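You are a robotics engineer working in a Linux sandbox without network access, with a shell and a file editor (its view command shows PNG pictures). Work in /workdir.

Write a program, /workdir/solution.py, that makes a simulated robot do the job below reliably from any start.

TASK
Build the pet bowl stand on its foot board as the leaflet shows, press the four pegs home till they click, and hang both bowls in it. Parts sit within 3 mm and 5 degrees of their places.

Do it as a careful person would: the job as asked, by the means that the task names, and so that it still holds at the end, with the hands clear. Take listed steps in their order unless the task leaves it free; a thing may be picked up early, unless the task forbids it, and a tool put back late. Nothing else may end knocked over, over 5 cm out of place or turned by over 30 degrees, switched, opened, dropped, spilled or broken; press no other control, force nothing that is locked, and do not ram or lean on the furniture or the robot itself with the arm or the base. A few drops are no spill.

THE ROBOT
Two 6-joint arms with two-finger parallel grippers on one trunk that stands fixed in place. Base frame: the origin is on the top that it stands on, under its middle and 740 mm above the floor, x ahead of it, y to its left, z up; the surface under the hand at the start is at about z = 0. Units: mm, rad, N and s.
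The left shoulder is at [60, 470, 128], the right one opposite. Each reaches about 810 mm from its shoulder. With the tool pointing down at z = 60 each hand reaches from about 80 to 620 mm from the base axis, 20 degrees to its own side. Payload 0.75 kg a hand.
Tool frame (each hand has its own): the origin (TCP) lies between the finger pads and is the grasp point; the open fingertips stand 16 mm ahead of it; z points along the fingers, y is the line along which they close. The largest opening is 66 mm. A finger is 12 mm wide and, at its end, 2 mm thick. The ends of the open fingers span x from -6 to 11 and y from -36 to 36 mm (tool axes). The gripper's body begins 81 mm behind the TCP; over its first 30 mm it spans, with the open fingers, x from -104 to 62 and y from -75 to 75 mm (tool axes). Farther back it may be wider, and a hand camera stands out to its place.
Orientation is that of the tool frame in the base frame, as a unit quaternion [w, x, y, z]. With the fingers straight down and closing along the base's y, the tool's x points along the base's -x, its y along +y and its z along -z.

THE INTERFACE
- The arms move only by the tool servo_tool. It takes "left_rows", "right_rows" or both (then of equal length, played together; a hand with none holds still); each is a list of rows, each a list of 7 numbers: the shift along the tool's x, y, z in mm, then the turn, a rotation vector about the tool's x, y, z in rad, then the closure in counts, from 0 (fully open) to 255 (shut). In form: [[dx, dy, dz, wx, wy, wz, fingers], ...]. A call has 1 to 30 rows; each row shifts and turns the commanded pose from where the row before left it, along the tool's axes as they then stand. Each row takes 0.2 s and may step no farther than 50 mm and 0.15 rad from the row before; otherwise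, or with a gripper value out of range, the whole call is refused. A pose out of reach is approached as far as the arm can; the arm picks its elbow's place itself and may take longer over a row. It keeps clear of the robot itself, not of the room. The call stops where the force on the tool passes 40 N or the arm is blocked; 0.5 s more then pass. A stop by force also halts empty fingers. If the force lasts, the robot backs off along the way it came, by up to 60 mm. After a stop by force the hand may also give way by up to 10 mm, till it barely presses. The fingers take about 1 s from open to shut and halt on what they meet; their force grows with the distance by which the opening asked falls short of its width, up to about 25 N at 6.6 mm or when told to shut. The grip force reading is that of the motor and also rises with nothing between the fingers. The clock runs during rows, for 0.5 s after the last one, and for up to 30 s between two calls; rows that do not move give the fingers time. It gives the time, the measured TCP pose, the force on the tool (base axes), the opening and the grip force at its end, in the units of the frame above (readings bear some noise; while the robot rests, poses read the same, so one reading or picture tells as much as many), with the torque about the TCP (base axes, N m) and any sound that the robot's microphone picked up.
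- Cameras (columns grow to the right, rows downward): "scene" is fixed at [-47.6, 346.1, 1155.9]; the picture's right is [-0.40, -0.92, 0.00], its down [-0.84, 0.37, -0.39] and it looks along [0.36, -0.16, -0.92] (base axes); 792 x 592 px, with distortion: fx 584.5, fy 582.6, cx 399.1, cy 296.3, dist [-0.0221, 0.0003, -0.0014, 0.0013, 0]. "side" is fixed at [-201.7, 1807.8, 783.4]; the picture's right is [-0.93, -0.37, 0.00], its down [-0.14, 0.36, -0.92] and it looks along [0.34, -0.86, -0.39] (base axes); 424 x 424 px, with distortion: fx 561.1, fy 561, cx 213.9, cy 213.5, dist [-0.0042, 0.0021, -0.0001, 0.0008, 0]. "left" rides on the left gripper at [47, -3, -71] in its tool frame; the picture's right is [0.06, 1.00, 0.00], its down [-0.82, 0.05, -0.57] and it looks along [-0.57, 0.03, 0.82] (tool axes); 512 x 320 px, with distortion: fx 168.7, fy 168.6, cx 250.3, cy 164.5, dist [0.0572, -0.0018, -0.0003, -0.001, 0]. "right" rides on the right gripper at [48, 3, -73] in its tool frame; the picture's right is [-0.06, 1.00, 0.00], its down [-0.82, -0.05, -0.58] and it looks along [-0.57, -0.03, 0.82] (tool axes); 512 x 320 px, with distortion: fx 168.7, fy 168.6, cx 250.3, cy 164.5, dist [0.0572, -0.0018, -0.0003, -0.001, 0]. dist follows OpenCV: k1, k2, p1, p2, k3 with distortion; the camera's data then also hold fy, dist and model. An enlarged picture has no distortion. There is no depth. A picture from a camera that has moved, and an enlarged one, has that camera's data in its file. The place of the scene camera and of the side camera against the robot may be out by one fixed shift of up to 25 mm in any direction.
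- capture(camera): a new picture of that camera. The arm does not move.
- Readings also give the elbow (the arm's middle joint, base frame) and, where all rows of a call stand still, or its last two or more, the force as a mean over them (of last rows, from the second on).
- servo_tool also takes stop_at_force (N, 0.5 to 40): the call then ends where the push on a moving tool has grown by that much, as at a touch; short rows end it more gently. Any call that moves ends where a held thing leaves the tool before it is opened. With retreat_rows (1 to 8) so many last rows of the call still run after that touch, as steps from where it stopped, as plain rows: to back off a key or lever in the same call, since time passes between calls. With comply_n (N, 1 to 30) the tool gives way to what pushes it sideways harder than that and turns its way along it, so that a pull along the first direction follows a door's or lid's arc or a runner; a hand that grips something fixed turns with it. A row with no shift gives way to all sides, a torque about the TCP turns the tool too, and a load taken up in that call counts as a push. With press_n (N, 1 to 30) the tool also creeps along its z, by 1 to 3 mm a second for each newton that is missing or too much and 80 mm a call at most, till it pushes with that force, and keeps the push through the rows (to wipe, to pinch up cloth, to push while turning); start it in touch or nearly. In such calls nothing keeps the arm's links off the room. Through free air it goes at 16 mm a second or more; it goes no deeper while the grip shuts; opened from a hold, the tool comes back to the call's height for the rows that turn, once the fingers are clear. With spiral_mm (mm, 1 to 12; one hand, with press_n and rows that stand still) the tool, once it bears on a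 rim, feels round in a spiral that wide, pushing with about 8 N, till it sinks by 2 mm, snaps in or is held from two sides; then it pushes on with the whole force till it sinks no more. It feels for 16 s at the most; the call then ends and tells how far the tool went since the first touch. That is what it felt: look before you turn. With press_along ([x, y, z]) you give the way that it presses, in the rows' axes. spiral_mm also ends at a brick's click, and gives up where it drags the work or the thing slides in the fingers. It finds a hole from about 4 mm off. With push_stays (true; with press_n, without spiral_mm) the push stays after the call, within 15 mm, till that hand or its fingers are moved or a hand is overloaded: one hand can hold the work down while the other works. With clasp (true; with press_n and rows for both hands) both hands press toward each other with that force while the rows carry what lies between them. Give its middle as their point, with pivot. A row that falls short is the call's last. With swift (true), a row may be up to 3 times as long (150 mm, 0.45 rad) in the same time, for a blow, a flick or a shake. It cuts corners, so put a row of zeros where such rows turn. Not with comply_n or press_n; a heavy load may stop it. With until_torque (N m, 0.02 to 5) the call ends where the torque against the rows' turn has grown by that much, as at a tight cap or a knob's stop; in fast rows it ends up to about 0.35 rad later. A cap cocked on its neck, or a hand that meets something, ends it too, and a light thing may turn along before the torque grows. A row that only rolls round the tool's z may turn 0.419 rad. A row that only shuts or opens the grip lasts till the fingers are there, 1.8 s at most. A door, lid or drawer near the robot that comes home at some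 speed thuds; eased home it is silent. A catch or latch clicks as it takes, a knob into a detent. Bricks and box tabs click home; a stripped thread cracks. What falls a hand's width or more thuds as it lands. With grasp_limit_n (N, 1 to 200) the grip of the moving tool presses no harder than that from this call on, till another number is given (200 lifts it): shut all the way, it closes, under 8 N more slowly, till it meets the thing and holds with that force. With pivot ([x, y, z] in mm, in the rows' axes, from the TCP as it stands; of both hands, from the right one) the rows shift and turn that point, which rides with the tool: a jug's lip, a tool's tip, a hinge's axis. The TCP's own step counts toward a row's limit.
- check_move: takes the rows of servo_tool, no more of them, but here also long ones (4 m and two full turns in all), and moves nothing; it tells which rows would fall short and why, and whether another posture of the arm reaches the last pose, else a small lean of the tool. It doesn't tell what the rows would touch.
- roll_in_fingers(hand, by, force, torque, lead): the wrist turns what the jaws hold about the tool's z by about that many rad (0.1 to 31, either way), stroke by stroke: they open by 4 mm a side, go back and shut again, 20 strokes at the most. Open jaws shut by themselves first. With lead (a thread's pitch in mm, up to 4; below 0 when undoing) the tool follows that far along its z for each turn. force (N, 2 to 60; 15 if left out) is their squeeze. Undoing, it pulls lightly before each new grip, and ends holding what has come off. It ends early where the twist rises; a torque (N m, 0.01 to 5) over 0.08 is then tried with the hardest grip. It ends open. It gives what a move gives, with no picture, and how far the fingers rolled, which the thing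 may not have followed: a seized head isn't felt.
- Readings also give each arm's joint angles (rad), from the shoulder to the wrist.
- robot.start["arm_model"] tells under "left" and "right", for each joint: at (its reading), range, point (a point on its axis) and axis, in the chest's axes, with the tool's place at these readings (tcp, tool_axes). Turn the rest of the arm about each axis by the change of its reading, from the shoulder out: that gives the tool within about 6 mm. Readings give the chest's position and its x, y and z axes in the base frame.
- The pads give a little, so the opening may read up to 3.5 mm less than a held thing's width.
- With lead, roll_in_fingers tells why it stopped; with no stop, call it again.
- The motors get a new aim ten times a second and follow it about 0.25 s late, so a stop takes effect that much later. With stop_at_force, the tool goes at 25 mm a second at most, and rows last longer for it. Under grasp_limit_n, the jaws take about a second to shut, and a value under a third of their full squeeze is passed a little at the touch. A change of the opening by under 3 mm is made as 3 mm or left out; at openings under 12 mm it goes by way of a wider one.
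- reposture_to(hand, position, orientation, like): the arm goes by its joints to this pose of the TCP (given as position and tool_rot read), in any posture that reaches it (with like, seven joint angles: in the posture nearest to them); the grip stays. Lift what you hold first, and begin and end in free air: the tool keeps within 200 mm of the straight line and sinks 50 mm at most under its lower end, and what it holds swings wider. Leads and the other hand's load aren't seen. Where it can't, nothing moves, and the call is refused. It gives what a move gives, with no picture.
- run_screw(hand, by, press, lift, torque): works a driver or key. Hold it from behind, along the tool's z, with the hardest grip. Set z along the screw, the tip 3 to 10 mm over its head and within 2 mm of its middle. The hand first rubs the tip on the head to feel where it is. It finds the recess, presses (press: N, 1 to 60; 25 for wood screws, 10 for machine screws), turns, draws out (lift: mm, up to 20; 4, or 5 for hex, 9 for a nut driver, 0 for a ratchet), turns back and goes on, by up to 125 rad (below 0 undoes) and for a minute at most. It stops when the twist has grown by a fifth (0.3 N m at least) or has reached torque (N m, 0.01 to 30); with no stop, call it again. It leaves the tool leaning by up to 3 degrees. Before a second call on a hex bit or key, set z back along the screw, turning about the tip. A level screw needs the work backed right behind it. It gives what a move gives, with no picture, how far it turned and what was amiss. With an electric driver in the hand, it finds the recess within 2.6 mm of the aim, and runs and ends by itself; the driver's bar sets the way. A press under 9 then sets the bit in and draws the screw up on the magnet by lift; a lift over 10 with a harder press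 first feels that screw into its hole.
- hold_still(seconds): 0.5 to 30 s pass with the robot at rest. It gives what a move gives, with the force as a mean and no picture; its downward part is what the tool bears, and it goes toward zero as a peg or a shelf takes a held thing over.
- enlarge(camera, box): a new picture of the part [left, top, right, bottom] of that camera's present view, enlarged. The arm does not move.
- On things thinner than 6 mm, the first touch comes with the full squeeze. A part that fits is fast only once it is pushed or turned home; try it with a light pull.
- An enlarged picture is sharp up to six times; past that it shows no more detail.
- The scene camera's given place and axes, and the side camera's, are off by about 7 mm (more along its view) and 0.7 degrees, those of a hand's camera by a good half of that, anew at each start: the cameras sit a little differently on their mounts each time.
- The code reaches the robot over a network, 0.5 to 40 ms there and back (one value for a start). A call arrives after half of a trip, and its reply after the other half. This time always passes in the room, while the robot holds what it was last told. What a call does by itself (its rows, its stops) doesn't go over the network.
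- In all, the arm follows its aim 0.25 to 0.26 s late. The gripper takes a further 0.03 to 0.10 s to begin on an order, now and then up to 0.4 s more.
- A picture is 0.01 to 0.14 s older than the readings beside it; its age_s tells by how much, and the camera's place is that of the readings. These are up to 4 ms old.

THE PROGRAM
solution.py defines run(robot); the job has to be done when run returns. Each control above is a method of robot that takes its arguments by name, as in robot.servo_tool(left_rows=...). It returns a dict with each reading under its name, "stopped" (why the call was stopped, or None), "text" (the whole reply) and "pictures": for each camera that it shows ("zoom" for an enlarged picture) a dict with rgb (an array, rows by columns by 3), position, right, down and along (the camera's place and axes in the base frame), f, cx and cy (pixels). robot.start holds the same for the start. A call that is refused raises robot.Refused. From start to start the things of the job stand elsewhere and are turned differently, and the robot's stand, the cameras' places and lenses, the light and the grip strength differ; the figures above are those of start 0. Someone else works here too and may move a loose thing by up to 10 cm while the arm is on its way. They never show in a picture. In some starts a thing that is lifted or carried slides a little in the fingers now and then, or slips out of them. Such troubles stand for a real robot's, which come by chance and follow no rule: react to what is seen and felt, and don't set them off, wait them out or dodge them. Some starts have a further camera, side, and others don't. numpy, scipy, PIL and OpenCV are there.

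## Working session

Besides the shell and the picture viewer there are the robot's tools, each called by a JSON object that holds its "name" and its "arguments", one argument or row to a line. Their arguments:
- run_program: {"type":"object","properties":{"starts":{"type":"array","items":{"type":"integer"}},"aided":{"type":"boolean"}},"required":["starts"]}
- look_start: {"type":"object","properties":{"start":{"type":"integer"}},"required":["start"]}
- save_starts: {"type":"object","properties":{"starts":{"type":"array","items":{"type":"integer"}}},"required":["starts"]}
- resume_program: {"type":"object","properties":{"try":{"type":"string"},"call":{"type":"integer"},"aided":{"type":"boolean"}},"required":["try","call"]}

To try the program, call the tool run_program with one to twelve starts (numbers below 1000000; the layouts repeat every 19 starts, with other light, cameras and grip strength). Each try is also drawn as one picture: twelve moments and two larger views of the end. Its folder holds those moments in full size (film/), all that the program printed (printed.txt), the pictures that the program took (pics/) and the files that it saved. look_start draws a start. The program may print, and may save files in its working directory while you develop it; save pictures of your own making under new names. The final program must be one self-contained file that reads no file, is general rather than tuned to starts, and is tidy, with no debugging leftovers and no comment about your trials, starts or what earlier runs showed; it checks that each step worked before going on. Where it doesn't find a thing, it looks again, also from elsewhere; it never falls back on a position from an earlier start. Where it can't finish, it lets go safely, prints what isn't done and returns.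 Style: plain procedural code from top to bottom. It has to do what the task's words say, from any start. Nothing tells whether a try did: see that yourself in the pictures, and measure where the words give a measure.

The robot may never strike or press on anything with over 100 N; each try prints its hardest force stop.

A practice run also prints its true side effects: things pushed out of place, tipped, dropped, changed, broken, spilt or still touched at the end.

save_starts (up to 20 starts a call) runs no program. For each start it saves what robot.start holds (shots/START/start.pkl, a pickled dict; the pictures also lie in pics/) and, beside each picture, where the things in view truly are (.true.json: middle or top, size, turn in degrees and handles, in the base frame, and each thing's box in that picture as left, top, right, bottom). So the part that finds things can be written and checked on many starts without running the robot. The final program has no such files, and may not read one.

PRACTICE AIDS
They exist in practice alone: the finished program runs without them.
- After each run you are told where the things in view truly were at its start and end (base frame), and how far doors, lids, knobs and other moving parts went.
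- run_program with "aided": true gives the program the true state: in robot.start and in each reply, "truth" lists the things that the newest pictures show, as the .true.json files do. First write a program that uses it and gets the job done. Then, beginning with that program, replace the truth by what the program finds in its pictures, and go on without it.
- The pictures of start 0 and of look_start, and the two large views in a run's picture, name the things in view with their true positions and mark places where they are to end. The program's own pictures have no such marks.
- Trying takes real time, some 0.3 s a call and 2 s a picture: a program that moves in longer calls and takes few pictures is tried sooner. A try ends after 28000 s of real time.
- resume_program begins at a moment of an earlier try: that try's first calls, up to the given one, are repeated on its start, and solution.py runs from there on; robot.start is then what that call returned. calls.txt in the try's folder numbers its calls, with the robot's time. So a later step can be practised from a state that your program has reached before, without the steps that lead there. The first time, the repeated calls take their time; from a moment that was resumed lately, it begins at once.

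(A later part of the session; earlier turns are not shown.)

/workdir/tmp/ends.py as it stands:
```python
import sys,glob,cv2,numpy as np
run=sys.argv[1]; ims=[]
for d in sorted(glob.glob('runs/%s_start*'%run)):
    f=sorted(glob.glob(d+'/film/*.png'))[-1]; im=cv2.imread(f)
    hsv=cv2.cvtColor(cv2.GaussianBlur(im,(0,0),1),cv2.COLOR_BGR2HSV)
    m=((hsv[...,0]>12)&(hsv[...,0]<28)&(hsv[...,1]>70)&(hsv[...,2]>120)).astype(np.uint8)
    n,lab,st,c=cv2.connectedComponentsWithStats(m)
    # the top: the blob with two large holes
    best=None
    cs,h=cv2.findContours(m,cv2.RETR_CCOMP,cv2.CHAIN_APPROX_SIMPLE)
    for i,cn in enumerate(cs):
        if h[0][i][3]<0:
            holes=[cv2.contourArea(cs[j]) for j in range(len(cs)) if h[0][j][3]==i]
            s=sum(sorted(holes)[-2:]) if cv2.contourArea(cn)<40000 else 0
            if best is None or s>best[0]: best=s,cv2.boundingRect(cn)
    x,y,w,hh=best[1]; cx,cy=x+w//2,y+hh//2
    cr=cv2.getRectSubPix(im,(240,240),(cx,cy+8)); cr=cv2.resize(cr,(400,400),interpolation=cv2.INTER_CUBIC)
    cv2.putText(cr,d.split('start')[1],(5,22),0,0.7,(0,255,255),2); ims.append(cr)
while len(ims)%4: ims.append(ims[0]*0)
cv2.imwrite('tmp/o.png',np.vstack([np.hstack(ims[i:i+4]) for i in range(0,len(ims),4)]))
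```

{"name": "run_program", "arguments": {
  "starts": [316,317,318,319,320,321,322,323,324,325,326,327]
}}

```text
start 316: the program ran to its end; ended at 1365 s after 1370 calls; force stops 0; side effects: none; picture: runs/052_start316/film.png
truly, at the start (base frame, mm): foot board middle [338.0, 109.0, 12.0], turned -92.0 degrees; stand leg middle [182.0, -301.0, 15.0], turned -140.0 degrees; stand leg middle [279.0, -266.0, 15.0], turned -161.0 degrees; stand leg middle [376.0, -335.0, 15.0], turned -160.0 degrees; stand leg middle [465.0, -308.0, 15.0], turned 172.0 degrees; long rail middle [468.0, 123.0, 14.0], turned -93.0 degrees; end rail middle [385.0, 529.0, 14.0], turned 174.0 degrees; long rail middle [505.0, 105.0, 14.0], turned -90.0 degrees; end rail middle [536.0, 558.0, 14.0], turned 74.0 degrees; narrow cross rail middle [528.0, -157.0, 10.0], turned 64.0 degrees; two-hole stand top middle [381.0, 397.0, 7.0], turned 0.0 degrees; steel pet bowl middle [151.0, -35.0, 20.0], turned 83.0 degrees; steel pet bowl middle [399.0, -167.0, 20.0], turned -87.0 degrees; dark peg middle [540.0, -71.0, 7.0], turned 179.0 degrees; dark peg middle [638.0, -135.0, 7.0], turned -73.0 degrees; dark peg middle [653.0, -229.0, 7.0], turned -51.0 degrees
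truly, at the end (base frame, mm): foot board middle [338.0, 109.0, 12.0], turned -92.0 degrees; stand leg middle [410.0, 250.0, 60.0], turned 178.0 degrees; stand leg middle [278.0, 256.0, 60.0], turned -92.0 degrees; stand leg middle [397.0, -39.0, 60.0], turned 88.0 degrees; stand leg middle [265.0, -34.0, 60.0], turned -3.0 degrees; long rail middle [272.0, 111.0, 100.0], turned -92.0 degrees; end rail middle [332.0, -36.0, 100.0], turned -3.0 degrees; long rail middle [404.0, 106.0, 100.0], turned 88.0 degrees; end rail middle [344.0, 253.0, 100.0], turned -3.0 degrees; narrow cross rail middle [338.0, 108.0, 104.0], turned 178.0 degrees; two-hole stand top middle [338.0, 108.0, 121.0], turned -93.0 degrees; steel pet bowl middle [341.0, 179.0, 111.0], turned -162.0 degrees; steel pet bowl middle [334.0, 39.0, 111.0], turned -120.0 degrees; dark peg middle [265.0, -34.0, 120.0], turned -159.0 degrees; dark peg middle [410.0, 250.0, 119.0], turned -171.0 degrees; dark peg middle [278.0, 256.0, 119.0], turned -129.0 degrees
The stand is built and both bowls hang in it.

start 317: the program ran to its end; ended at 1269 s after 1254 calls; force stops 0; side effects: none; picture: runs/052_start317/film.png
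truly, at the start (base frame, mm): foot board middle [322.0, 15.0, 12.0], turned -91.0 degrees; stand leg middle [220.0, -430.0, 15.0], turned 175.0 degrees; stand leg middle [303.0, -463.0, 15.0], turned -161.0 degrees; stand leg middle [371.0, -415.0, 15.0], turned -159.0 degrees; stand leg middle [456.0, -401.0, 15.0], turned -178.0 degrees; long rail middle [452.0, -35.0, 14.0], turned -92.0 degrees; end rail middle [611.0, 410.0, 14.0], turned -121.0 degrees; long rail middle [504.0, -4.0, 14.0], turned -84.0 degrees; end rail middle [270.0, 497.0, 14.0], turned 27.0 degrees; narrow cross rail middle [577.0, -428.0, 10.0], turned 93.0 degrees; two-hole stand top middle [334.0, 324.0, 7.0], turned -1.0 degrees; steel pet bowl middle [216.0, -252.0, 20.0], turned -5.0 degrees; steel pet bowl middle [414.0, -253.0, 20.0], turned 1.0 degrees; dark peg middle [553.0, -209.0, 7.0], turned 27.0 degrees; dark peg middle [539.0, 170.0, 7.0], turned 49.0 degrees; dark peg middle [464.0, 186.0, 7.0], turned 142.0 degrees
truly, at the end (base frame, mm): foot board middle [322.0, 15.0, 12.0], turned -91.0 degrees; stand leg middle [385.0, -132.0, 60.0], turned 89.0 degrees; stand leg middle [391.0, 158.0, 60.0], turned 179.0 degrees; stand leg middle [259.0, 161.0, 60.0], turned -91.0 degrees; stand leg middle [253.0, -129.0, 60.0], turned -1.0 degrees; long rail middle [256.0, 16.0, 100.0], turned -91.0 degrees; end rail middle [319.0, -131.0, 100.0], turned -1.0 degrees; long rail middle [389.0, 14.0, 100.0], turned 89.0 degrees; end rail middle [325.0, 160.0, 100.0], turned -1.0 degrees; narrow cross rail middle [322.0, 15.0, 104.0], turned -1.0 degrees; two-hole stand top middle [322.0, 14.0, 121.0], turned 89.0 degrees; steel pet bowl middle [321.0, -55.0, 111.0], turned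 -54.0 degrees; steel pet bowl middle [323.0, 85.0, 111.0], turned -64.0 degrees; dark peg middle [385.0, -132.0, 119.0], turned -89.0 degrees; dark peg middle [259.0, 161.0, 119.0], turned -144.0 degrees; dark peg middle [253.0, -129.0, 119.0], turned 148.0 degrees
The stand is built and both bowls hang in it.

start 318: the program ran to its end; ended at 1286 s after 1240 calls; force stops 0; side effects: none; picture: runs/052_start318/film.png
truly, at the start (base frame, mm): foot board middle [316.0, 190.0, 12.0], turned -92.0 degrees; stand leg middle [156.0, -125.0, 15.0], turned 160.0 degrees; stand leg middle [288.0, -213.0, 15.0], turned -170.0 degrees; stand leg middle [351.0, -252.0, 15.0], turned -175.0 degrees; stand leg middle [426.0, -206.0, 15.0], turned -154.0 degrees; long rail middle [463.0, 173.0, 14.0], turned -86.0 degrees; end rail middle [140.0, 257.0, 14.0], turned -44.0 degrees; long rail middle [505.0, 205.0, 14.0], turned -90.0 degrees; end rail middle [444.0, 713.0, 14.0], turned -24.0 degrees; narrow cross rail middle [500.0, -331.0, 10.0], turned 1.0 degrees; two-hole stand top middle [404.0, 529.0, 7.0], turned 0.0 degrees; steel pet bowl middle [301.0, -71.0, 20.0], turned -83.0 degrees; steel pet bowl middle [457.0, -69.0, 20.0], turned -90.0 degrees; dark peg middle [451.0, 397.0, 7.0], turned -101.0 degrees; dark peg middle [517.0, 388.0, 7.0], turned -78.0 degrees; dark peg middle [508.0, -229.0, 7.0], turned -104.0 degrees
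truly, at the end (base frame, mm): foot board middle [315.0, 190.0, 12.0], turned -92.0 degrees; stand leg middle [254.0, 337.0, 60.0], turned -92.0 degrees; stand leg middle [386.0, 333.0, 60.0], turned 178.0 degrees; stand leg middle [245.0, 47.0, 60.0], turned -2.0 degrees; stand leg middle [377.0, 43.0, 60.0], turned 88.0 degrees; long rail middle [250.0, 192.0, 100.0], turned -92.0 degrees; end rail middle [320.0, 335.0, 100.0], turned 178.0 degrees; long rail middle [381.0, 188.0, 100.0], turned 88.0 degrees; end rail middle [311.0, 45.0, 100.0], turned -2.0 degrees; narrow cross rail middle [315.0, 190.0, 104.0], turned -2.0 degrees; two-hole stand top middle [316.0, 190.0, 121.0], turned -92.0 degrees; steel pet bowl middle [313.0, 120.0, 111.0], turned -41.0 degrees; steel pet bowl middle [318.0, 260.0, 111.0], turned -17.0 degrees; dark peg middle [377.0, 43.0, 119.0], turned 69.0 degrees; dark peg middle [386.0, 333.0, 119.0], turned -150.0 degrees; dark peg middle [245.0, 47.0, 119.0], turned -71.0 degrees
The stand is built and both bowls hang in it.

start 319: the program ran to its end; ended at 1201 s after 1194 calls; force stops 0; side effects: none; picture: runs/052_start319/film.png
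truly, at the start (base frame, mm): foot board middle [196.0, 74.0, 12.0], turned -94.0 degrees; stand leg middle [143.0, -231.0, 15.0], turned -151.0 degrees; stand leg middle [247.0, -396.0, 15.0], turned -176.0 degrees; stand leg middle [366.0, -406.0, 15.0], turned 174.0 degrees; stand leg middle [441.0, -367.0, 15.0], turned -162.0 degrees; long rail middle [469.0, 108.0, 14.0], turned -94.0 degrees; end rail middle [218.0, 522.0, 14.0], turned 115.0 degrees; long rail middle [412.0, -128.0, 14.0], turned 0.0 degrees; end rail middle [540.0, 530.0, 14.0], turned 138.0 degrees; narrow cross rail middle [605.0, -338.0, 10.0], turned 166.0 degrees; two-hole stand top middle [395.0, 350.0, 7.0], turned 0.0 degrees; steel pet bowl middle [296.0, -225.0, 20.0], turned -91.0 degrees; steel pet bowl middle [455.0, -215.0, 20.0], turned -90.0 degrees; dark peg middle [351.0, 19.0, 7.0], turned 67.0 degrees; dark peg middle [374.0, 124.0, 7.0], turned 78.0 degrees; dark peg middle [675.0, -224.0, 7.0], turned -13.0 degrees
truly, at the end (base frame, mm): foot board middle [196.0, 74.0, 12.0], turned -94.0 degrees; stand leg middle [119.0, -65.0, 61.0], turned -5.0 degrees; stand leg middle [273.0, 214.0, 61.0], turned 176.0 degrees; stand leg middle [251.0, -76.0, 61.0], turned 85.0 degrees; stand leg middle [142.0, 224.0, 61.0], turned -95.0 degrees; long rail middle [130.0, 79.0, 100.0], turned -94.0 degrees; end rail middle [185.0, -70.0, 100.0], turned -4.0 degrees; long rail middle [262.0, 69.0, 100.0], turned 86.0 degrees; end rail middle [207.0, 219.0, 100.0], turned 176.0 degrees; narrow cross rail middle [196.0, 74.0, 104.0], turned -5.0 degrees; two-hole stand top middle [196.0, 74.0, 121.0], turned -95.0 degrees; steel pet bowl middle [202.0, 144.0, 111.0], turned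 -128.0 degrees; steel pet bowl middle [191.0, 4.0, 111.0], turned -142.0 degrees; dark peg middle [273.0, 214.0, 119.0], turned -158.0 degrees; dark peg middle [142.0, 224.0, 119.0], turned -173.0 degrees; dark peg middle [251.0, -76.0, 119.0], turned 179.0 degrees
The stand is built and both bowls hang in it.

start 320: the program ran to its end; ended at 1297 s after 1264 calls; force stops 0; side effects: none; picture: runs/052_start320/film.png
truly, at the start (base frame, mm): foot board middle [321.0, 114.0, 12.0], turned -95.0 degrees; stand leg middle [145.0, -233.0, 15.0], turned -152.0 degrees; stand leg middle [278.0, -343.0, 15.0], turned 175.0 degrees; stand leg middle [370.0, -356.0, 15.0], turned 178.0 degrees; stand leg middle [438.0, -326.0, 15.0], turned 179.0 degrees; long rail middle [452.0, 92.0, 14.0], turned -88.0 degrees; end rail middle [181.0, 357.0, 14.0], turned -95.0 degrees; long rail middle [493.0, 131.0, 14.0], turned -88.0 degrees; end rail middle [493.0, 568.0, 14.0], turned 74.0 degrees; narrow cross rail middle [613.0, -334.0, 10.0], turned 51.0 degrees; two-hole stand top middle [386.0, 408.0, 7.0], turned 179.0 degrees; steel pet bowl middle [276.0, -164.0, 20.0], turned -86.0 degrees; steel pet bowl middle [481.0, -176.0, 20.0], turned -86.0 degrees; dark peg middle [539.0, 273.0, 7.0], turned -79.0 degrees; dark peg middle [505.0, -69.0, 7.0], turned -129.0 degrees; dark peg middle [558.0, 83.0, 25.0], turned -90.0 degrees
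truly, at the end (base frame, mm): foot board middle [321.0, 114.0, 12.0], turned -95.0 degrees; stand leg middle [243.0, -25.0, 61.0], turned -5.0 degrees; stand leg middle [375.0, -36.0, 61.0], turned 85.0 degrees; stand leg middle [267.0, 264.0, 61.0], turned -95.0 degrees; stand leg middle [398.0, 253.0, 61.0], turned 175.0 degrees; long rail middle [255.0, 120.0, 100.0], turned -95.0 degrees; end rail middle [309.0, -31.0, 100.0], turned 176.0 degrees; long rail middle [387.0, 108.0, 100.0], turned 85.0 degrees; end rail middle [333.0, 259.0, 100.0], turned -5.0 degrees; narrow cross rail middle [321.0, 114.0, 104.0], turned 175.0 degrees; two-hole stand top middle [321.0, 113.0, 121.0], turned 85.0 degrees; steel pet bowl middle [327.0, 183.0, 111.0], turned -32.0 degrees; steel pet bowl middle [315.0, 44.0, 111.0], turned -154.0 degrees; dark peg middle [267.0, 264.0, 119.0], turned -146.0 degrees; dark peg middle [398.0, 253.0, 119.0], turned -105.0 degrees; dark peg middle [243.0, -25.0, 119.0], turned -66.0 degrees
The stand is built and both bowls hang in it.

start 321: the program ran to its end; ended at 1151 s after 1126 calls; force stops 0; side effects: none; picture: runs/052_start321/film.png
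truly, at the start (base frame, mm): foot board middle [285.0, 89.0, 12.0], turned -89.0 degrees; stand leg middle [143.0, -241.0, 15.0], turned 158.0 degrees; stand leg middle [293.0, -341.0, 15.0], turned 176.0 degrees; stand leg middle [383.0, -326.0, 15.0], turned -170.0 degrees; stand leg middle [453.0, -319.0, 15.0], turned -173.0 degrees; long rail middle [435.0, 111.0, 14.0], turned 93.0 degrees; end rail middle [280.0, 512.0, 14.0], turned 1.0 degrees; long rail middle [502.0, 105.0, 14.0], turned -95.0 degrees; end rail middle [362.0, 570.0, 14.0], turned -163.0 degrees; narrow cross rail middle [462.0, -132.0, 10.0], turned 87.0 degrees; two-hole stand top middle [334.0, 388.0, 7.0], turned -3.0 degrees; steel pet bowl middle [299.0, -169.0, 20.0], turned -86.0 degrees; steel pet bowl middle [566.0, -280.0, 20.0], turned -2.0 degrees; dark peg middle [570.0, 359.0, 7.0], turned -91.0 degrees; dark peg middle [541.0, -16.0, 7.0], turned 118.0 degrees; dark peg middle [415.0, -128.0, 7.0], turned -38.0 degrees
truly, at the end (base frame, mm): foot board middle [285.0, 89.0, 12.0], turned -89.0 degrees; stand leg middle [355.0, -55.0, 60.0], turned 91.0 degrees; stand leg middle [223.0, -58.0, 60.0], turned 1.0 degrees; stand leg middle [348.0, 235.0, 60.0], turned -178.0 degrees; stand leg middle [215.0, 232.0, 60.0], turned -89.0 degrees; long rail middle [351.0, 90.0, 100.0], turned 91.0 degrees; end rail middle [289.0, -56.0, 100.0], turned -179.0 degrees; long rail middle [219.0, 87.0, 100.0], turned -89.0 degrees; end rail middle [281.0, 233.0, 100.0], turned -179.0 degrees; narrow cross rail middle [285.0, 88.0, 104.0], turned -179.0 degrees; two-hole stand top middle [285.0, 89.0, 121.0], turned -89.0 degrees; steel pet bowl middle [287.0, 19.0, 111.0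], turned -130.0 degrees; steel pet bowl middle [283.0, 158.0, 111.0], turned 123.0 degrees; dark peg middle [215.0, 232.0, 119.0], turned 164.0 degrees; dark peg middle [355.0, -55.0, 119.0], turned -174.0 degrees; dark peg middle [348.0, 235.0, 119.0], turned -176.0 degrees
The stand is built and both bowls hang in it.

start 322: the program ran to its end; ended at 1434 s after 1334 calls; force stops 0; side effects: none; picture: runs/052_start322/film.png
truly, at the start (base frame, mm): foot board middle [202.0, 110.0, 12.0], turned -70.0 degrees; stand leg middle [203.0, -318.0, 15.0], turned -163.0 degrees; stand leg middle [274.0, -332.0, 15.0], turned -152.0 degrees; stand leg middle [338.0, -216.0, 15.0], turned -171.0 degrees; stand leg middle [436.0, -325.0, 15.0], turned 178.0 degrees; long rail middle [461.0, 90.0, 14.0], turned -91.0 degrees; end rail middle [184.0, 391.0, 14.0], turned -97.0 degrees; long rail middle [503.0, 102.0, 14.0], turned -89.0 degrees; end rail middle [342.0, 581.0, 14.0], turned -163.0 degrees; narrow cross rail middle [621.0, -273.0, 10.0], turned 89.0 degrees; two-hole stand top middle [395.0, 400.0, 7.0], turned 0.0 degrees; steel pet bowl middle [166.0, -170.0, 20.0], turned 90.0 degrees; steel pet bowl middle [474.0, -152.0, 20.0], turned -84.0 degrees; dark peg middle [385.0, -52.0, 7.0], turned -68.0 degrees; dark peg middle [372.0, 44.0, 7.0], turned 154.0 degrees; dark peg middle [560.0, 240.0, 7.0], turned 38.0 degrees
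truly, at the end (base frame, mm): foot board middle [202.0, 109.0, 12.0], turned -70.0 degrees; stand leg middle [216.0, 268.0, 60.0], turned -160.0 degrees; stand leg middle [314.0, -5.0, 60.0], turned 110.0 degrees; stand leg middle [91.0, 224.0, 60.0], turned -70.0 degrees; stand leg middle [189.0, -49.0, 60.0], turned 20.0 degrees; long rail middle [140.0, 87.0, 100.0], turned -70.0 degrees; end rail middle [251.0, -27.0, 100.0], turned -160.0 degrees; long rail middle [265.0, 132.0, 100.0], turned 110.0 degrees; end rail middle [153.0, 246.0, 100.0], turned 20.0 degrees; narrow cross rail middle [203.0, 109.0, 104.0], turned 20.0 degrees; two-hole stand top middle [203.0, 109.0, 121.0], turned -70.0 degrees; steel pet bowl middle [226.0, 42.0, 111.0], turned 143.0 degrees; steel pet bowl middle [179.0, 173.0, 111.0], turned -94.0 degrees; dark peg middle [91.0, 224.0, 119.0], turned -168.0 degrees; dark peg middle [314.0, -5.0, 119.0], turned -165.0 degrees; dark peg middle [216.0, 268.0, 120.0], turned -164.0 degrees
The stand is built and both bowls hang in it.

start 323: the program ran to its end; ended at 1075 s after 1038 calls; force stops 0; side effects: none; picture: runs/052_start323/film.png
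truly, at the start (base frame, mm): foot board middle [242.0, 259.0, 12.0], turned 8.0 degrees; stand leg middle [148.0, -167.0, 15.0], turned -148.0 degrees; stand leg middle [264.0, -238.0, 15.0], turned 175.0 degrees; stand leg middle [366.0, -226.0, 15.0], turned 175.0 degrees; stand leg middle [451.0, -144.0, 15.0], turned -173.0 degrees; long rail middle [468.0, 215.0, 14.0], turned -88.0 degrees; end rail middle [192.0, 693.0, 14.0], turned -135.0 degrees; long rail middle [505.0, 205.0, 14.0], turned -90.0 degrees; end rail middle [616.0, 666.0, 14.0], turned -11.0 degrees; narrow cross rail middle [574.0, -298.0, 10.0], turned -122.0 degrees; two-hole stand top middle [335.0, 531.0, 7.0], turned 4.0 degrees; steel pet bowl middle [285.0, -64.0, 20.0], turned 17.0 degrees; steel pet bowl middle [557.0, -112.0, 20.0], turned -99.0 degrees; dark peg middle [627.0, 483.0, 7.0], turned 62.0 degrees; dark peg middle [351.0, 69.0, 7.0], turned 24.0 degrees; dark peg middle [489.0, 5.0, 7.0], turned -50.0 degrees
truly, at the end (base frame, mm): foot board middle [242.0, 259.0, 12.0], turned 8.0 degrees; stand leg middle [395.0, 213.0, 61.0], turned 97.0 degrees; stand leg middle [90.0, 305.0, 61.0], turned -83.0 degrees; stand leg middle [107.0, 175.0, 61.0], turned 7.0 degrees; stand leg middle [377.0, 343.0, 61.0], turned -173.0 degrees; long rail middle [251.0, 193.0, 100.0], turned 8.0 degrees; end rail middle [98.0, 240.0, 100.0], turned 98.0 degrees; long rail middle [233.0, 325.0, 100.0], turned -172.0 degrees; end rail middle [386.0, 278.0, 100.0], turned -82.0 degrees; narrow cross rail middle [242.0, 259.0, 104.0], turned -83.0 degrees; two-hole stand top middle [242.0, 259.0, 121.0], turned 8.0 degrees; steel pet bowl middle [173.0, 249.0, 111.0], turned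 20.0 degrees; steel pet bowl middle [312.0, 268.0, 111.0], turned -101.0 degrees; dark peg middle [377.0, 343.0, 119.0], turned -179.0 degrees; dark peg middle [395.0, 213.0, 119.0], turned -137.0 degrees; dark peg middle [107.0, 175.0, 119.0], turned -170.0 degrees
The stand is built and both bowls hang in it.

start 324: the program ran to its end; ended at 1183 s after 1157 calls; force stops 0; side effects: none; picture: runs/052_start324/film.png
truly, at the start (base frame, mm): foot board middle [204.0, -27.0, 12.0], turned 96.0 degrees; stand leg middle [295.0, -280.0, 15.0], turned -171.0 degrees; stand leg middle [297.0, -448.0, 15.0], turned 168.0 degrees; stand leg middle [367.0, -396.0, 15.0], turned -177.0 degrees; stand leg middle [430.0, -364.0, 15.0], turned -172.0 degrees; long rail middle [459.0, -28.0, 14.0], turned -93.0 degrees; end rail middle [171.0, 365.0, 14.0], turned -106.0 degrees; long rail middle [416.0, -5.0, 14.0], turned -87.0 degrees; end rail middle [397.0, 425.0, 14.0], turned 0.0 degrees; narrow cross rail middle [580.0, -448.0, 10.0], turned -178.0 degrees; two-hole stand top middle [395.0, 300.0, 7.0], turned 0.0 degrees; steel pet bowl middle [124.0, -301.0, 20.0], turned -8.0 degrees; steel pet bowl middle [527.0, -297.0, 20.0], turned -90.0 degrees; dark peg middle [517.0, 123.0, 25.0], turned -75.0 degrees; dark peg middle [614.0, 285.0, 7.0], turned -11.0 degrees; dark peg middle [343.0, 17.0, 7.0], turned 112.0 degrees
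truly, at the end (base frame, mm): foot board middle [204.0, -27.0, 12.0], turned 96.0 degrees; stand leg middle [286.0, -164.0, 60.0], turned 96.0 degrees; stand leg middle [122.0, 110.0, 60.0], turned -84.0 degrees; stand leg middle [154.0, -179.0, 60.0], turned 6.0 degrees; stand leg middle [254.0, 124.0, 60.0], turned -174.0 degrees; long rail middle [270.0, -20.0, 100.0], turned 96.0 degrees; end rail middle [220.0, -171.0, 100.0], turned 6.0 degrees; long rail middle [138.0, -35.0, 100.0], turned -84.0 degrees; end rail middle [188.0, 117.0, 100.0], turned -174.0 degrees; narrow cross rail middle [204.0, -27.0, 104.0], turned 6.0 degrees; two-hole stand top middle [204.0, -28.0, 121.0], turned 96.0 degrees; steel pet bowl middle [196.0, 42.0, 111.0], turned 90.0 degrees; steel pet bowl middle [213.0, -96.0, 111.0], turned -114.0 degrees; dark peg middle [254.0, 124.0, 119.0], turned 6.0 degrees; dark peg middle [286.0, -164.0, 119.0], turned 100.0 degrees; dark peg middle [122.0, 110.0, 119.0], turned 136.0 degrees
The stand is built and both bowls hang in it.

start 325: the program ran to its end; ended at 1257 s after 1188 calls; force stops 0; side effects: none; picture: runs/052_start325/film.png
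truly, at the start (base frame, mm): foot board middle [287.0, 66.0, 12.0], turned -92.0 degrees; stand leg middle [242.0, -405.0, 15.0], turned -176.0 degrees; stand leg middle [303.0, -394.0, 15.0], turned -165.0 degrees; stand leg middle [374.0, -398.0, 15.0], turned -167.0 degrees; stand leg middle [479.0, -368.0, 15.0], turned -148.0 degrees; long rail middle [424.0, 18.0, 14.0], turned -84.0 degrees; end rail middle [285.0, 549.0, 14.0], turned -119.0 degrees; long rail middle [505.0, 55.0, 14.0], turned -90.0 degrees; end rail middle [123.0, 313.0, 14.0], turned -55.0 degrees; narrow cross rail middle [584.0, -296.0, 10.0], turned -52.0 degrees; two-hole stand top middle [379.0, 384.0, 7.0], turned 2.0 degrees; steel pet bowl middle [268.0, -216.0, 20.0], turned -98.0 degrees; steel pet bowl middle [437.0, -222.0, 20.0], turned -91.0 degrees; dark peg middle [421.0, 230.0, 7.0], turned 74.0 degrees; dark peg middle [490.0, 230.0, 7.0], turned 96.0 degrees; dark peg middle [540.0, 222.0, 7.0], turned -167.0 degrees
truly, at the end (base frame, mm): foot board middle [287.0, 66.0, 12.0], turned -92.0 degrees; stand leg middle [217.0, -77.0, 61.0], turned -2.0 degrees; stand leg middle [349.0, -81.0, 61.0], turned 88.0 degrees; stand leg middle [358.0, 209.0, 61.0], turned 178.0 degrees; stand leg middle [226.0, 213.0, 61.0], turned -92.0 degrees; long rail middle [221.0, 68.0, 100.0], turned -92.0 degrees; end rail middle [292.0, 211.0, 100.0], turned 178.0 degrees; long rail middle [353.0, 64.0, 100.0], turned 88.0 degrees; end rail middle [283.0, -79.0, 100.0], turned -2.0 degrees; narrow cross rail middle [287.0, 66.0, 104.0], turned -2.0 degrees; two-hole stand top middle [288.0, 66.0, 121.0], turned 88.0 degrees; steel pet bowl middle [289.0, 135.0, 111.0],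 turned -146.0 degrees; steel pet bowl middle [285.0, -3.0, 111.0], turned -126.0 degrees; dark peg middle [226.0, 213.0, 119.0], turned -132.0 degrees; dark peg middle [349.0, -81.0, 119.0], turned 135.0 degrees; dark peg middle [358.0, 209.0, 119.0], turned -148.0 degrees
The stand is built and both bowls hang in it.

start 326: the program ran to its end; ended at 1318 s after 1209 calls; force stops 0; side effects: none; picture: runs/052_start326/film.png
truly, at the start (base frame, mm): foot board middle [343.0, 19.0, 12.0], turned -89.0 degrees; stand leg middle [229.0, -383.0, 15.0], turned -176.0 degrees; stand leg middle [320.0, -448.0, 15.0], turned -170.0 degrees; stand leg middle [371.0, -455.0, 15.0], turned -172.0 degrees; stand leg middle [429.0, -414.0, 15.0], turned -171.0 degrees; long rail middle [456.0, -114.0, 14.0], turned -89.0 degrees; end rail middle [429.0, 470.0, 14.0], turned 158.0 degrees; long rail middle [496.0, 2.0, 14.0], turned -91.0 degrees; end rail middle [558.0, 459.0, 14.0], turned -118.0 degrees; narrow cross rail middle [522.0, -346.0, 10.0], turned 49.0 degrees; two-hole stand top middle [395.0, 300.0, 7.0], turned 0.0 degrees; steel pet bowl middle [99.0, -173.0, 20.0], turned -169.0 degrees; steel pet bowl middle [348.0, -250.0, 20.0], turned -10.0 degrees; dark peg middle [602.0, 331.0, 7.0], turned -6.0 degrees; dark peg middle [576.0, -245.0, 7.0], turned 17.0 degrees; dark peg middle [542.0, -162.0, 7.0], turned -102.0 degrees
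truly, at the end (base frame, mm): foot board middle [341.0, 20.0, 12.0], turned -89.0 degrees; stand leg middle [272.0, 164.0, 60.0], turned -89.0 degrees; stand leg middle [410.0, -123.0, 60.0], turned 91.0 degrees; stand leg middle [278.0, -126.0, 60.0], turned 1.0 degrees; stand leg middle [404.0, 167.0, 60.0], turned -179.0 degrees; long rail middle [407.0, 21.0, 100.0], turned 91.0 degrees; end rail middle [344.0, -125.0, 100.0], turned 1.0 degrees; long rail middle [275.0, 19.0, 100.0], turned -89.0 degrees; end rail middle [338.0, 165.0, 100.0], turned -179.0 degrees; narrow cross rail middle [341.0, 20.0, 104.0], turned 1.0 degrees; two-hole stand top middle [342.0, 20.0, 121.0], turned 91.0 degrees; steel pet bowl middle [340.0, 90.0, 111.0], turned -145.0 degrees; steel pet bowl middle [343.0, -50.0, 111.0], turned -40.0 degrees; dark peg middle [404.0, 167.0, 119.0], turned -120.0 degrees; dark peg middle [278.0, -126.0, 119.0], turned -177.0 degrees; dark peg middle [272.0, 164.0, 119.0], turned -93.0 degrees
The stand is built and both bowls hang in it.

start 327: the program ran to its end; ended at 1296 s after 1240 calls; force stops 0; side effects: none; picture: runs/052_start327/film.png
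truly, at the start (base frame, mm): foot board middle [283.0, -15.0, 12.0], turned 91.0 degrees; stand leg middle [211.0, -451.0, 15.0], turned 179.0 degrees; stand leg middle [302.0, -460.0, 15.0], turned -168.0 degrees; stand leg middle [362.0, -435.0, 15.0], turned -158.0 degrees; stand leg middle [447.0, -461.0, 15.0], turned -136.0 degrees; long rail middle [434.0, -14.0, 14.0], turned -80.0 degrees; end rail middle [265.0, 493.0, 14.0], turned -93.0 degrees; long rail middle [501.0, 19.0, 14.0], turned -87.0 degrees; end rail middle [490.0, 488.0, 14.0], turned 158.0 degrees; narrow cross rail middle [625.0, -447.0, 10.0], turned 0.0 degrees; two-hole stand top middle [397.0, 295.0, 7.0], turned -2.0 degrees; steel pet bowl middle [274.0, -275.0, 20.0], turned -92.0 degrees; steel pet bowl middle [455.0, -271.0, 20.0], turned -95.0 degrees; dark peg middle [554.0, 165.0, 7.0], turned 16.0 degrees; dark peg middle [440.0, -178.0, 7.0], turned 133.0 degrees; dark peg middle [579.0, -319.0, 7.0], turned -42.0 degrees
truly, at the end (base frame, mm): foot board middle [282.0, -15.0, 12.0], turned 92.0 degrees; stand leg middle [352.0, -158.0, 60.0], turned 91.0 degrees; stand leg middle [343.0, 132.0, 60.0], turned -178.0 degrees; stand leg middle [220.0, -162.0, 60.0], turned 2.0 degrees; stand leg middle [212.0, 128.0, 60.0], turned -88.0 degrees; long rail middle [216.0, -17.0, 100.0], turned -88.0 degrees; end rail middle [277.0, 130.0, 100.0], turned -178.0 degrees; long rail middle [348.0, -13.0, 100.0], turned 92.0 degrees; end rail middle [286.0, -160.0, 100.0], turned -178.0 degrees; narrow cross rail middle [282.0, -15.0, 104.0], turned 2.0 degrees; two-hole stand top middle [282.0, -14.0, 121.0], turned 92.0 degrees; steel pet bowl middle [280.0, 55.0,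 111.0], turned 107.0 degrees; steel pet bowl middle [284.0, -85.0, 111.0], turned -153.0 degrees; dark peg middle [343.0, 132.0, 119.0], turned 138.0 degrees; dark peg middle [212.0, 128.0, 119.0], turned -64.0 degrees; dark peg middle [352.0, -158.0, 120.0], turned 180.0 degrees
The stand is built and both bowls hang in it.
```

```bash
cd /workdir; ls runs/052_start316 runs/052_start316/film | head -40; python3 tmp/ends.py 052; head -5 runs/052_start316/calls.txt | cut -c1-250; for d in runs/052_start*; do echo $d snaps $(grep -ci "snap\|click" $d/calls.txt) thuds $(grep -ci "thud" $d/calls.txt) left $(grep -ci "left the\|leaves\|slip" $d/calls.txt); done
cat > tmp/offs2.py <<'E'
import numpy as np
ends={
316:"338 109 12 -92|L 410 250;L 278 256;L 397 -39;L 265 -34;R 272 111;E 332 -36;R 404 106;E 344 253;C 338 108;T 338 108;B 341 179;B 334 39",
317:"322 15 12 -91|L 385 -132;L 391 158;L 259 161;L 253 -129;R 256 16;E 319 -131;R 389 14;E 325 160;C 322 15;T 322 14;B 321 -55;B 323 85",
318:"315 190 12 -92|L 254 337;L 386 333;L 245 47;L 377 43;R 250 192;E 320 335;R 381 188;E 311 45;C 315 190;T 316 190;B 313 120;B 318 260",
319:"196 74 12 -94.5|L 119 -65;L 273 214;L 251 -76;L 142 224;R 130 79;E 185 -70;R 262 69;E 207 219;C 196 74;T 196 74;B 202 144;B 191 4",
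320:"321 114 12 -95|L 243 -25;L 375 -36;L 267 264;L 398 253;R 255 120;E 309 -31;R 387 108;E 333 259;C 321 114;T 321 113;B 327 183;B 315 44",
321:"285 89 12 -89|L 355 -55;L 223 -58;L 348 235;L 215 232;R 351 90;E 289 -56;R 219 87;E 281 233;C 285 88;T 285 89;B 287 19;B 283 158",
322:"202 109 12 -70|L 216 268;L 314 -5;L 91 224;L 189 -49;R 140 87;E 251 -27;R 265 132;E 153 246;C 203 109;T 203 109;B 226 42;B 179 173",
323:"242 259 12 8|L 395 213;L 90 305;L 107 175;L 377 343;R 251 193;E 98 240;R 233 325;E 386 278;C 242 259;T 242 259;B 173 249;B 312 268",
324:"204 -27 12 96|L 286 -164;L 122 110;L 154 -179;L 254 124;R 270 -20;E 220 -171;R 138 -35;E 188 117;C 204 -27;T 204 -28;B 196 42;B 213 -96",
325:"287 66 12 -92|L 217 -77;L 349 -81;L 358 209;L 226 213;R 221 68;E 292 211;R 353 64;E 283 -79;C 287 66;T 288 66;B 289 135;B 285 -3",
326:"341 20 12 -89|L 272 164;L 410 -123;L 278 -126;L 404 167;R 407 21;E 344 -125;R 275 19;E 338 165;C 341 20;T 342 20;B 340 90;B 343 -50",
327:"282 -15 12 92|L 352 -158;L 343 132;L 220 -162;L 212 128;R 216 -17;E 277 130;R 348 -13;E 286 -160;C 282 -15;T 282 -14;B 280 55;B 284 -85"}
seat={'L':(145,66),'P':(145,66),'R':(0,66),'E':(145,0),'C':(0,0),'T':(0,0),'B':(70,0)}
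for k,s in ends.items():
    b,rest=s.split('|'); x,y,z,a=map(float,b.split()); a=np.radians(a); R=np.array([[np.cos(a),np.sin(a)],[-np.sin(a),np.cos(a)]])
    out=[]; top=None
    for it in rest.split(';'):
        n,*v=it.split(); p=R@(np.array(v[:2],float)-[x,y])
        if n=='T': top=p
        e=np.linalg.norm(np.abs(p)-seat[n]); 
        out.append('%s %.1f'%(n,e)+(' (top %.1f)'%np.linalg.norm(np.abs(p-top)-seat[n]) if n=='B' else ''))
    print(k,', '.join(out))
E
python3 tmp/offs2.py
```

```text
runs/052_start316:
calls.txt
film
film.png
pics
printed.txt
solution.py

runs/052_start316/film:
00_0s.png
01_47s.png
02_99s.png
03_146s.png
04_206s.png
05_326s.png
06_456s.png
07_699s.png
08_816s.png
09_955s.png
10_1179s.png
11_1365s.png
1 0.8 s reposture_to
2 6.9 s servo_tool
3 7.6 s reposture_to
4 14.2 s servo_tool
5 14.2 s enlarge
runs/052_start316 snaps 0 thuds 0 left 0
runs/052_start317 snaps 0 thuds 0 left 0
runs/052_start318 snaps 0 thuds 0 left 0
runs/052_start319 snaps 0 thuds 0 left 0
runs/052_start320 snaps 0 thuds 0 left 0
runs/052_start321 snaps 0 thuds 0 left 0
runs/052_start322 snaps 0 thuds 0 left 0
runs/052_start323 snaps 0 thuds 0 left 0
runs/052_start324 snaps 0 thuds 0 left 0
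runs/052_start325 snaps 0 thuds 0 left 0
runs/052_start326 snaps 0 thuds 0 left 0
runs/052_start327 snaps 0 thuds 0 left 0
316 L 1.9, L 0.9, L 2.1, L 2.0, R 0.3, E 0.9, R 0.7, E 1.3, C 1.0, T 1.0, B 0.6 (top 1.2), B 1.6 (top 1.8)
317 L 1.0, L 1.0, L 0.5, L 0.5, R 0.2, E 1.1, R 1.0, E 0.5, C 0.0, T 1.0, B 0.2 (top 1.0), B 0.2 (top 1.0)
318 L 0.2, L 0.4, L 1.1, L 1.1, R 1.0, E 0.1, R 0.3, E 1.1, C 0.0, T 1.0, B 0.4 (top 0.6), B 0.6 (top 0.4)
319 L 0.4, L 0.6, L 0.6, L 0.5, R 0.3, E 0.7, R 0.3, E 0.6, C 0.0, T 0.0, B 0.6 (top 0.6), B 0.5 (top 0.5)
320 L 0.5, L 0.9, L 0.9, L 1.4, R 0.4, E 0.8, R 0.4, E 0.8, C 0.0, T 1.0, B 0.7 (top 0.3), B 0.3 (top 0.7)
321 L 1.5, L 1.7, L 0.5, L 1.7, R 0.2, E 1.5, R 0.8, E 1.8, C 1.0, T 0.0, B 0.8 (top 0.8), B 1.3 (top 1.3)
322 L 1.6, L 0.5, L 1.5, L 1.0, R 0.6, E 0.6, R 1.1, E 1.0, C 1.0, T 1.0, B 1.2 (top 1.5), B 2.0 (top 1.8)
323 L 0.9, L 1.1, L 1.6, L 1.6, R 0.7, E 1.2, R 0.7, E 1.2, C 0.0, T 0.0, B 0.4 (top 0.4), B 1.0 (top 1.0)
324 L 1.2, L 1.2, L 1.0, L 0.5, R 0.4, E 0.9, R 1.2, E 0.9, C 0.0, T 1.0, B 0.9 (top 0.8), B 1.8 (top 2.3)
325 L 1.1, L 1.1, L 0.4, L 0.2, R 0.3, E 0.1, R 0.3, E 1.1, C 0.0, T 1.0, B 1.1 (top 1.7), B 1.1 (top 1.1)
326 L 0.5, L 1.0, L 0.5, L 1.0, R 0.2, E 0.5, R 0.2, E 0.5, C 0.0, T 1.0, B 0.2 (top 0.8), B 0.8 (top 0.2)
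327 L 1.1, L 0.2, L 1.1, L 1.1, R 0.3, E 0.1, R 0.3, E 1.1, C 0.0, T 1.0, B 0.4 (top 1.1), B 0.4 (top 1.1)
```

View /workdir/runs/052_start322/film.png

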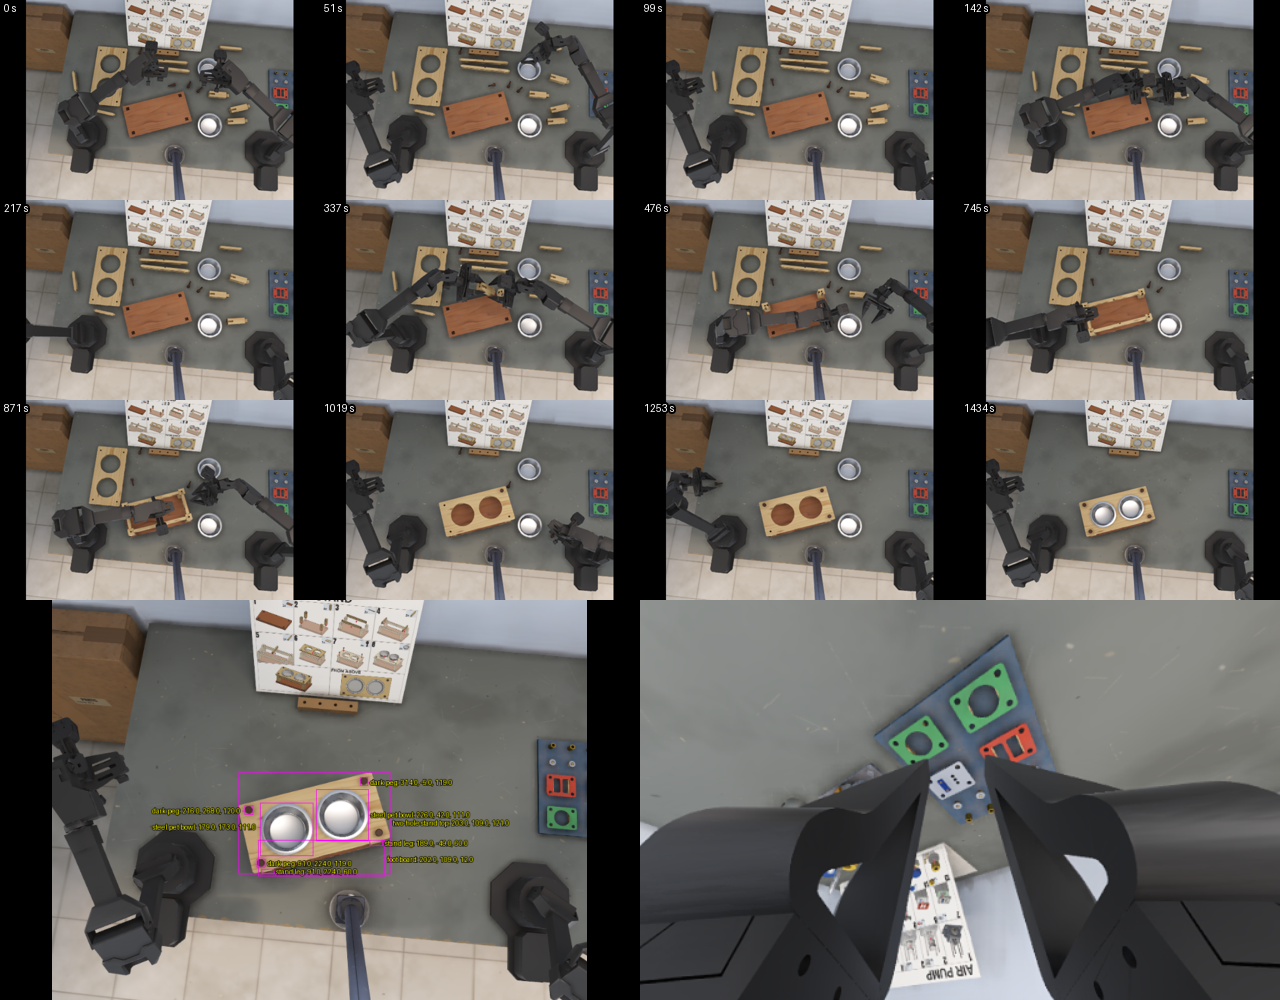

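View /workdir/tmp/o.png

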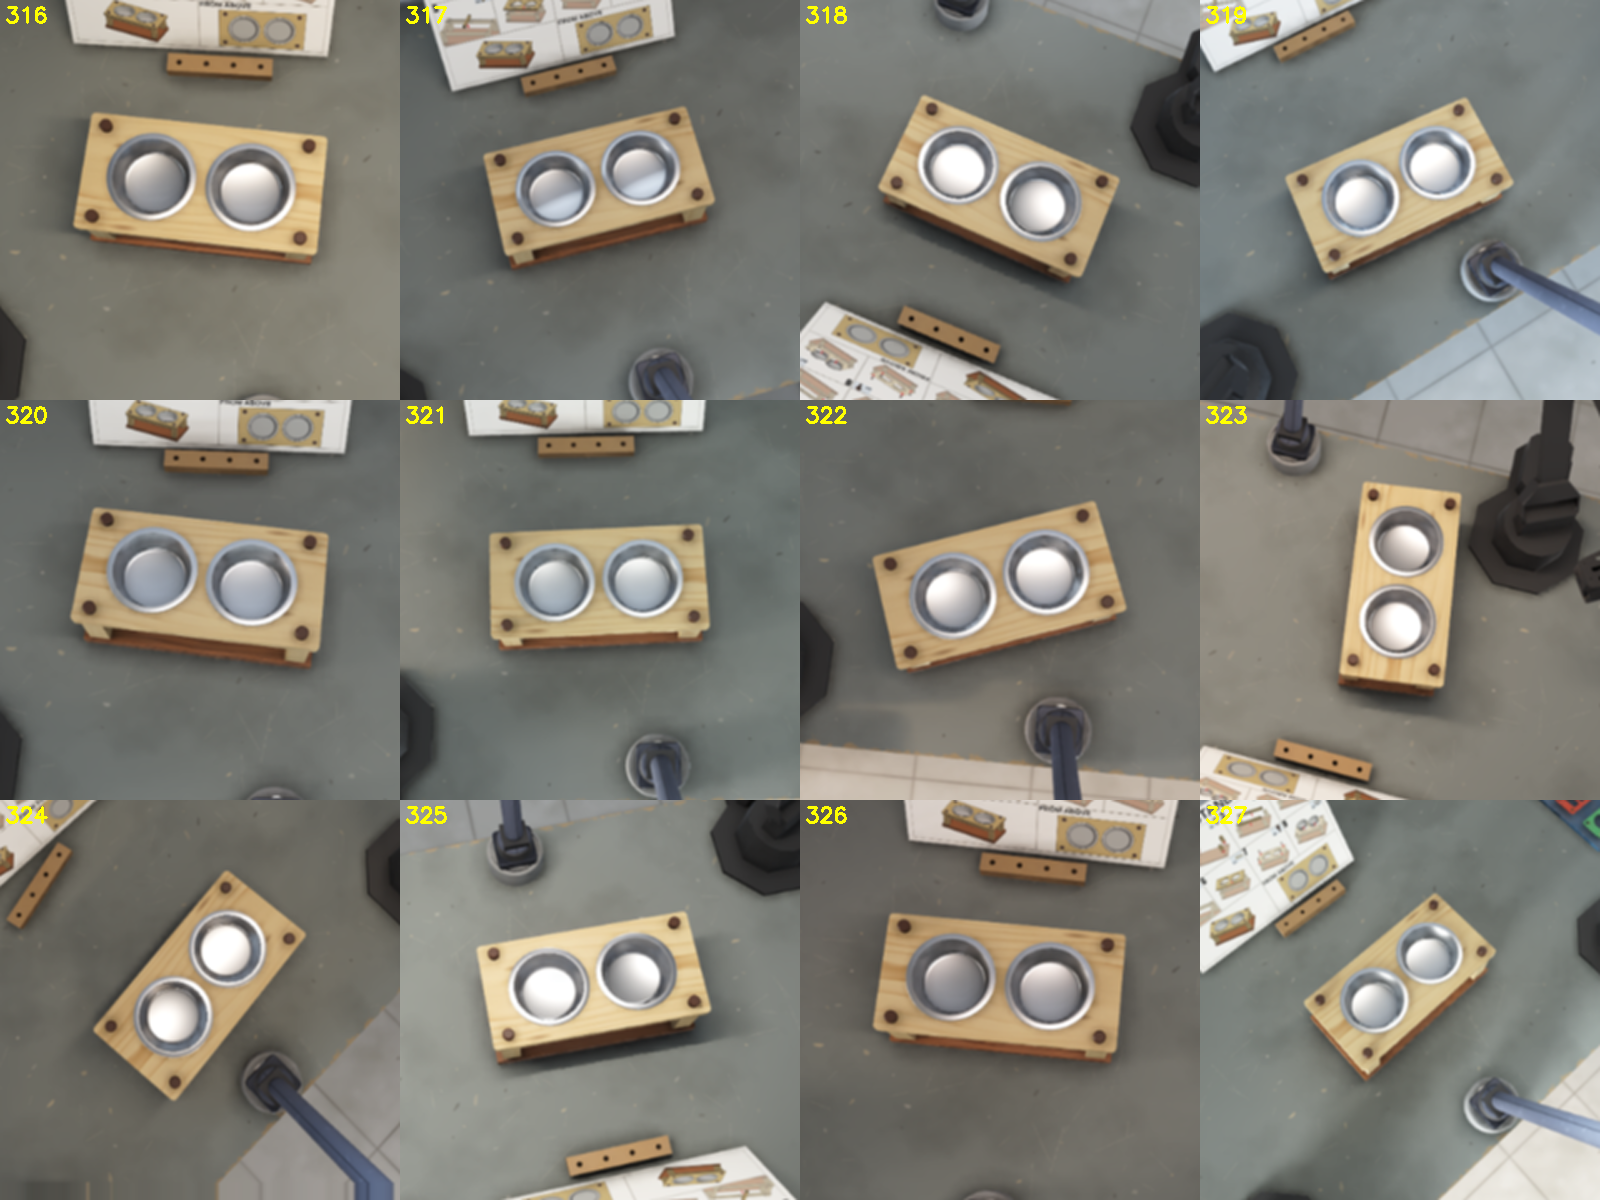

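```bash
cd /workdir && grep -n "snap\|click" solution.py | cut -c1-200; grep -n "^def insert\b\|^def insert(\|^def book\|^def press" solution.py; sed -n "$(grep -n '^def insert(' solution.py | cut -d: -f1),+62p" solution.py; cmp solution.py tmp/final_2.py && cmp solution.py runs/052_start316/solution.py && echo same
```

```text
917:def snapshot():
922:    """Puts the filter back to a snapshot."""
1052:        before = snapshot()
1108:    state['clicks'] += any(sound in str(reply.get('heard')) for sound in ('snap', 'click'))
1336:    state.update(robot=robot, reply=robot.start, cov=np.zeros((0, 0)), lens=lenses, fixtures=[], seated={0: 'board'}, mishaps={}, clicks=0)
2136:    views, outcomes, before, was = [], [], snapshot(), on_board()
2145:        outcomes.append((verdicts.count((name, True)) - moved / 100, snapshot(), verdicts))
2364:            if bear_down(hand, goal(-proud(name, index)[end]), tip, force) or state['clicks']:
2454:            if kind == 'peg' and state['clicks']:
2477:    state['clicks'] = 0
2241:def insert(hand, name, index):
2318:def pressing_pose(hand, target):
2349:def press(hand, name, index):
2463:def book(hand, name, index):
def insert(hand, name, index):
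    """From above its seat, lines a leg or a peg up and lowers it in; tells what went wrong, if anything."""
    kind, depth, height = kind_of(name), SEATS[index]['depth'], LET_GO_ABOVE.get(kind_of(name), 0)
    foot = feet_of(kind)[0]
    for attempt in range(8):
        aside = (rot(EZ * (2.4 * attempt + len(state['mishaps']))) @ EX)[:2] * 0.6 * np.sqrt(max(0, attempt - 1))
        goal = lambda height=depth: over_seat(name, index, height, aside)
        trouble = hover(hand, name, index, goal(depth + 6), goal, foot, not attempt)
        if trouble:
            return trouble
        point = apply(things[name]['T'], foot)
        for _ in range(2):
            if proud(name, index)[0] > depth - 2.8:
                dip(hand, point, proud(name, index)[0] - depth + 4.5)
        if feet_out(hand, name, index)[0].any() and kind == 'leg':
            feel_in(hand, 5, 6)
            if not still_held(hand):
                return 'slipped out'
            shaken(hand, index, 2)
            see_load(hand)
            see_fit(name, index, [(OTHER[hand], 6), (hand, 1), ('scene', 6)])
        if proud(name, index)[0] < depth - 2.6:
            lower(hand, name, index, height)
            if proud(name, index)[0] < (depth - 9 if kind == 'peg' else 5):
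                return None
        shaken(hand, index, 0.5)
    return 'does not go in'


def insert_rail(hand, name, index):
    """Puts a rail into its two slots aslant, one end after the other, each with its shoulder held clear.

    A dip lowers the end farther from the arm's shoulder more, so that end waits higher and goes in last."""
    depth, feet = SEATS[index]['depth'], feet_of(kind_of(name))
    out, misses, (first, second) = np.ones(2, bool), [0, 0], (1.5, 1.1) if kind_of(name) == 'cross rail' else (2.8, 1.7)
    for _ in range(10):
        levers = np.maximum(120, [-jacobian(hand, joints(hand), apply(things[name]['T'], foot))[2, 1] for foot in feet])
        out |= levers > 1.5 * levers[out].min()
        end = levers.argmin() if out.all() else out.argmax()
        ratio = levers[1 - end] / levers[end]
        rise = 3.5 + 5.5 * ratio if out.all() else -max(9, 4 + 4.8 * ratio)
        clear = first * (1 + 0.5 * (misses[end] > 2)) if out.all() else second
        aside = -np.sign(feet[end, 0]) * clear, (0, 0.6, -0.6, 1.4, -1.4, 0, 2.3, -2.3)[misses[end] % 8]
        goal = lambda height=depth: over_seat(name, index, height, aside, feet[end], rise)
        trouble = hover(hand, name, index, goal(depth + 4), goal, feet[end])
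        if trouble:
            return trouble
        for _ in range(2):
            if proud(name, index)[end] > depth - 3.5 and push_of(hand) < 10:
                dip(hand, apply(things[name]['T'], feet[end]), proud(name, index)[end] - depth + 5)
        out = feet_out(hand, name, index)[0]
        misses[end] += out[end]
        if not out.any():
            out = lower(hand, name, index, 2)
            if not out.any():
                return None
        if out[end]:
            shaken(hand, index, 0.3)
            loosen(name, doubt((2.5, 0, 0), 0))
    return 'does not go in'


def lay_on(hand, name, index):
same
```

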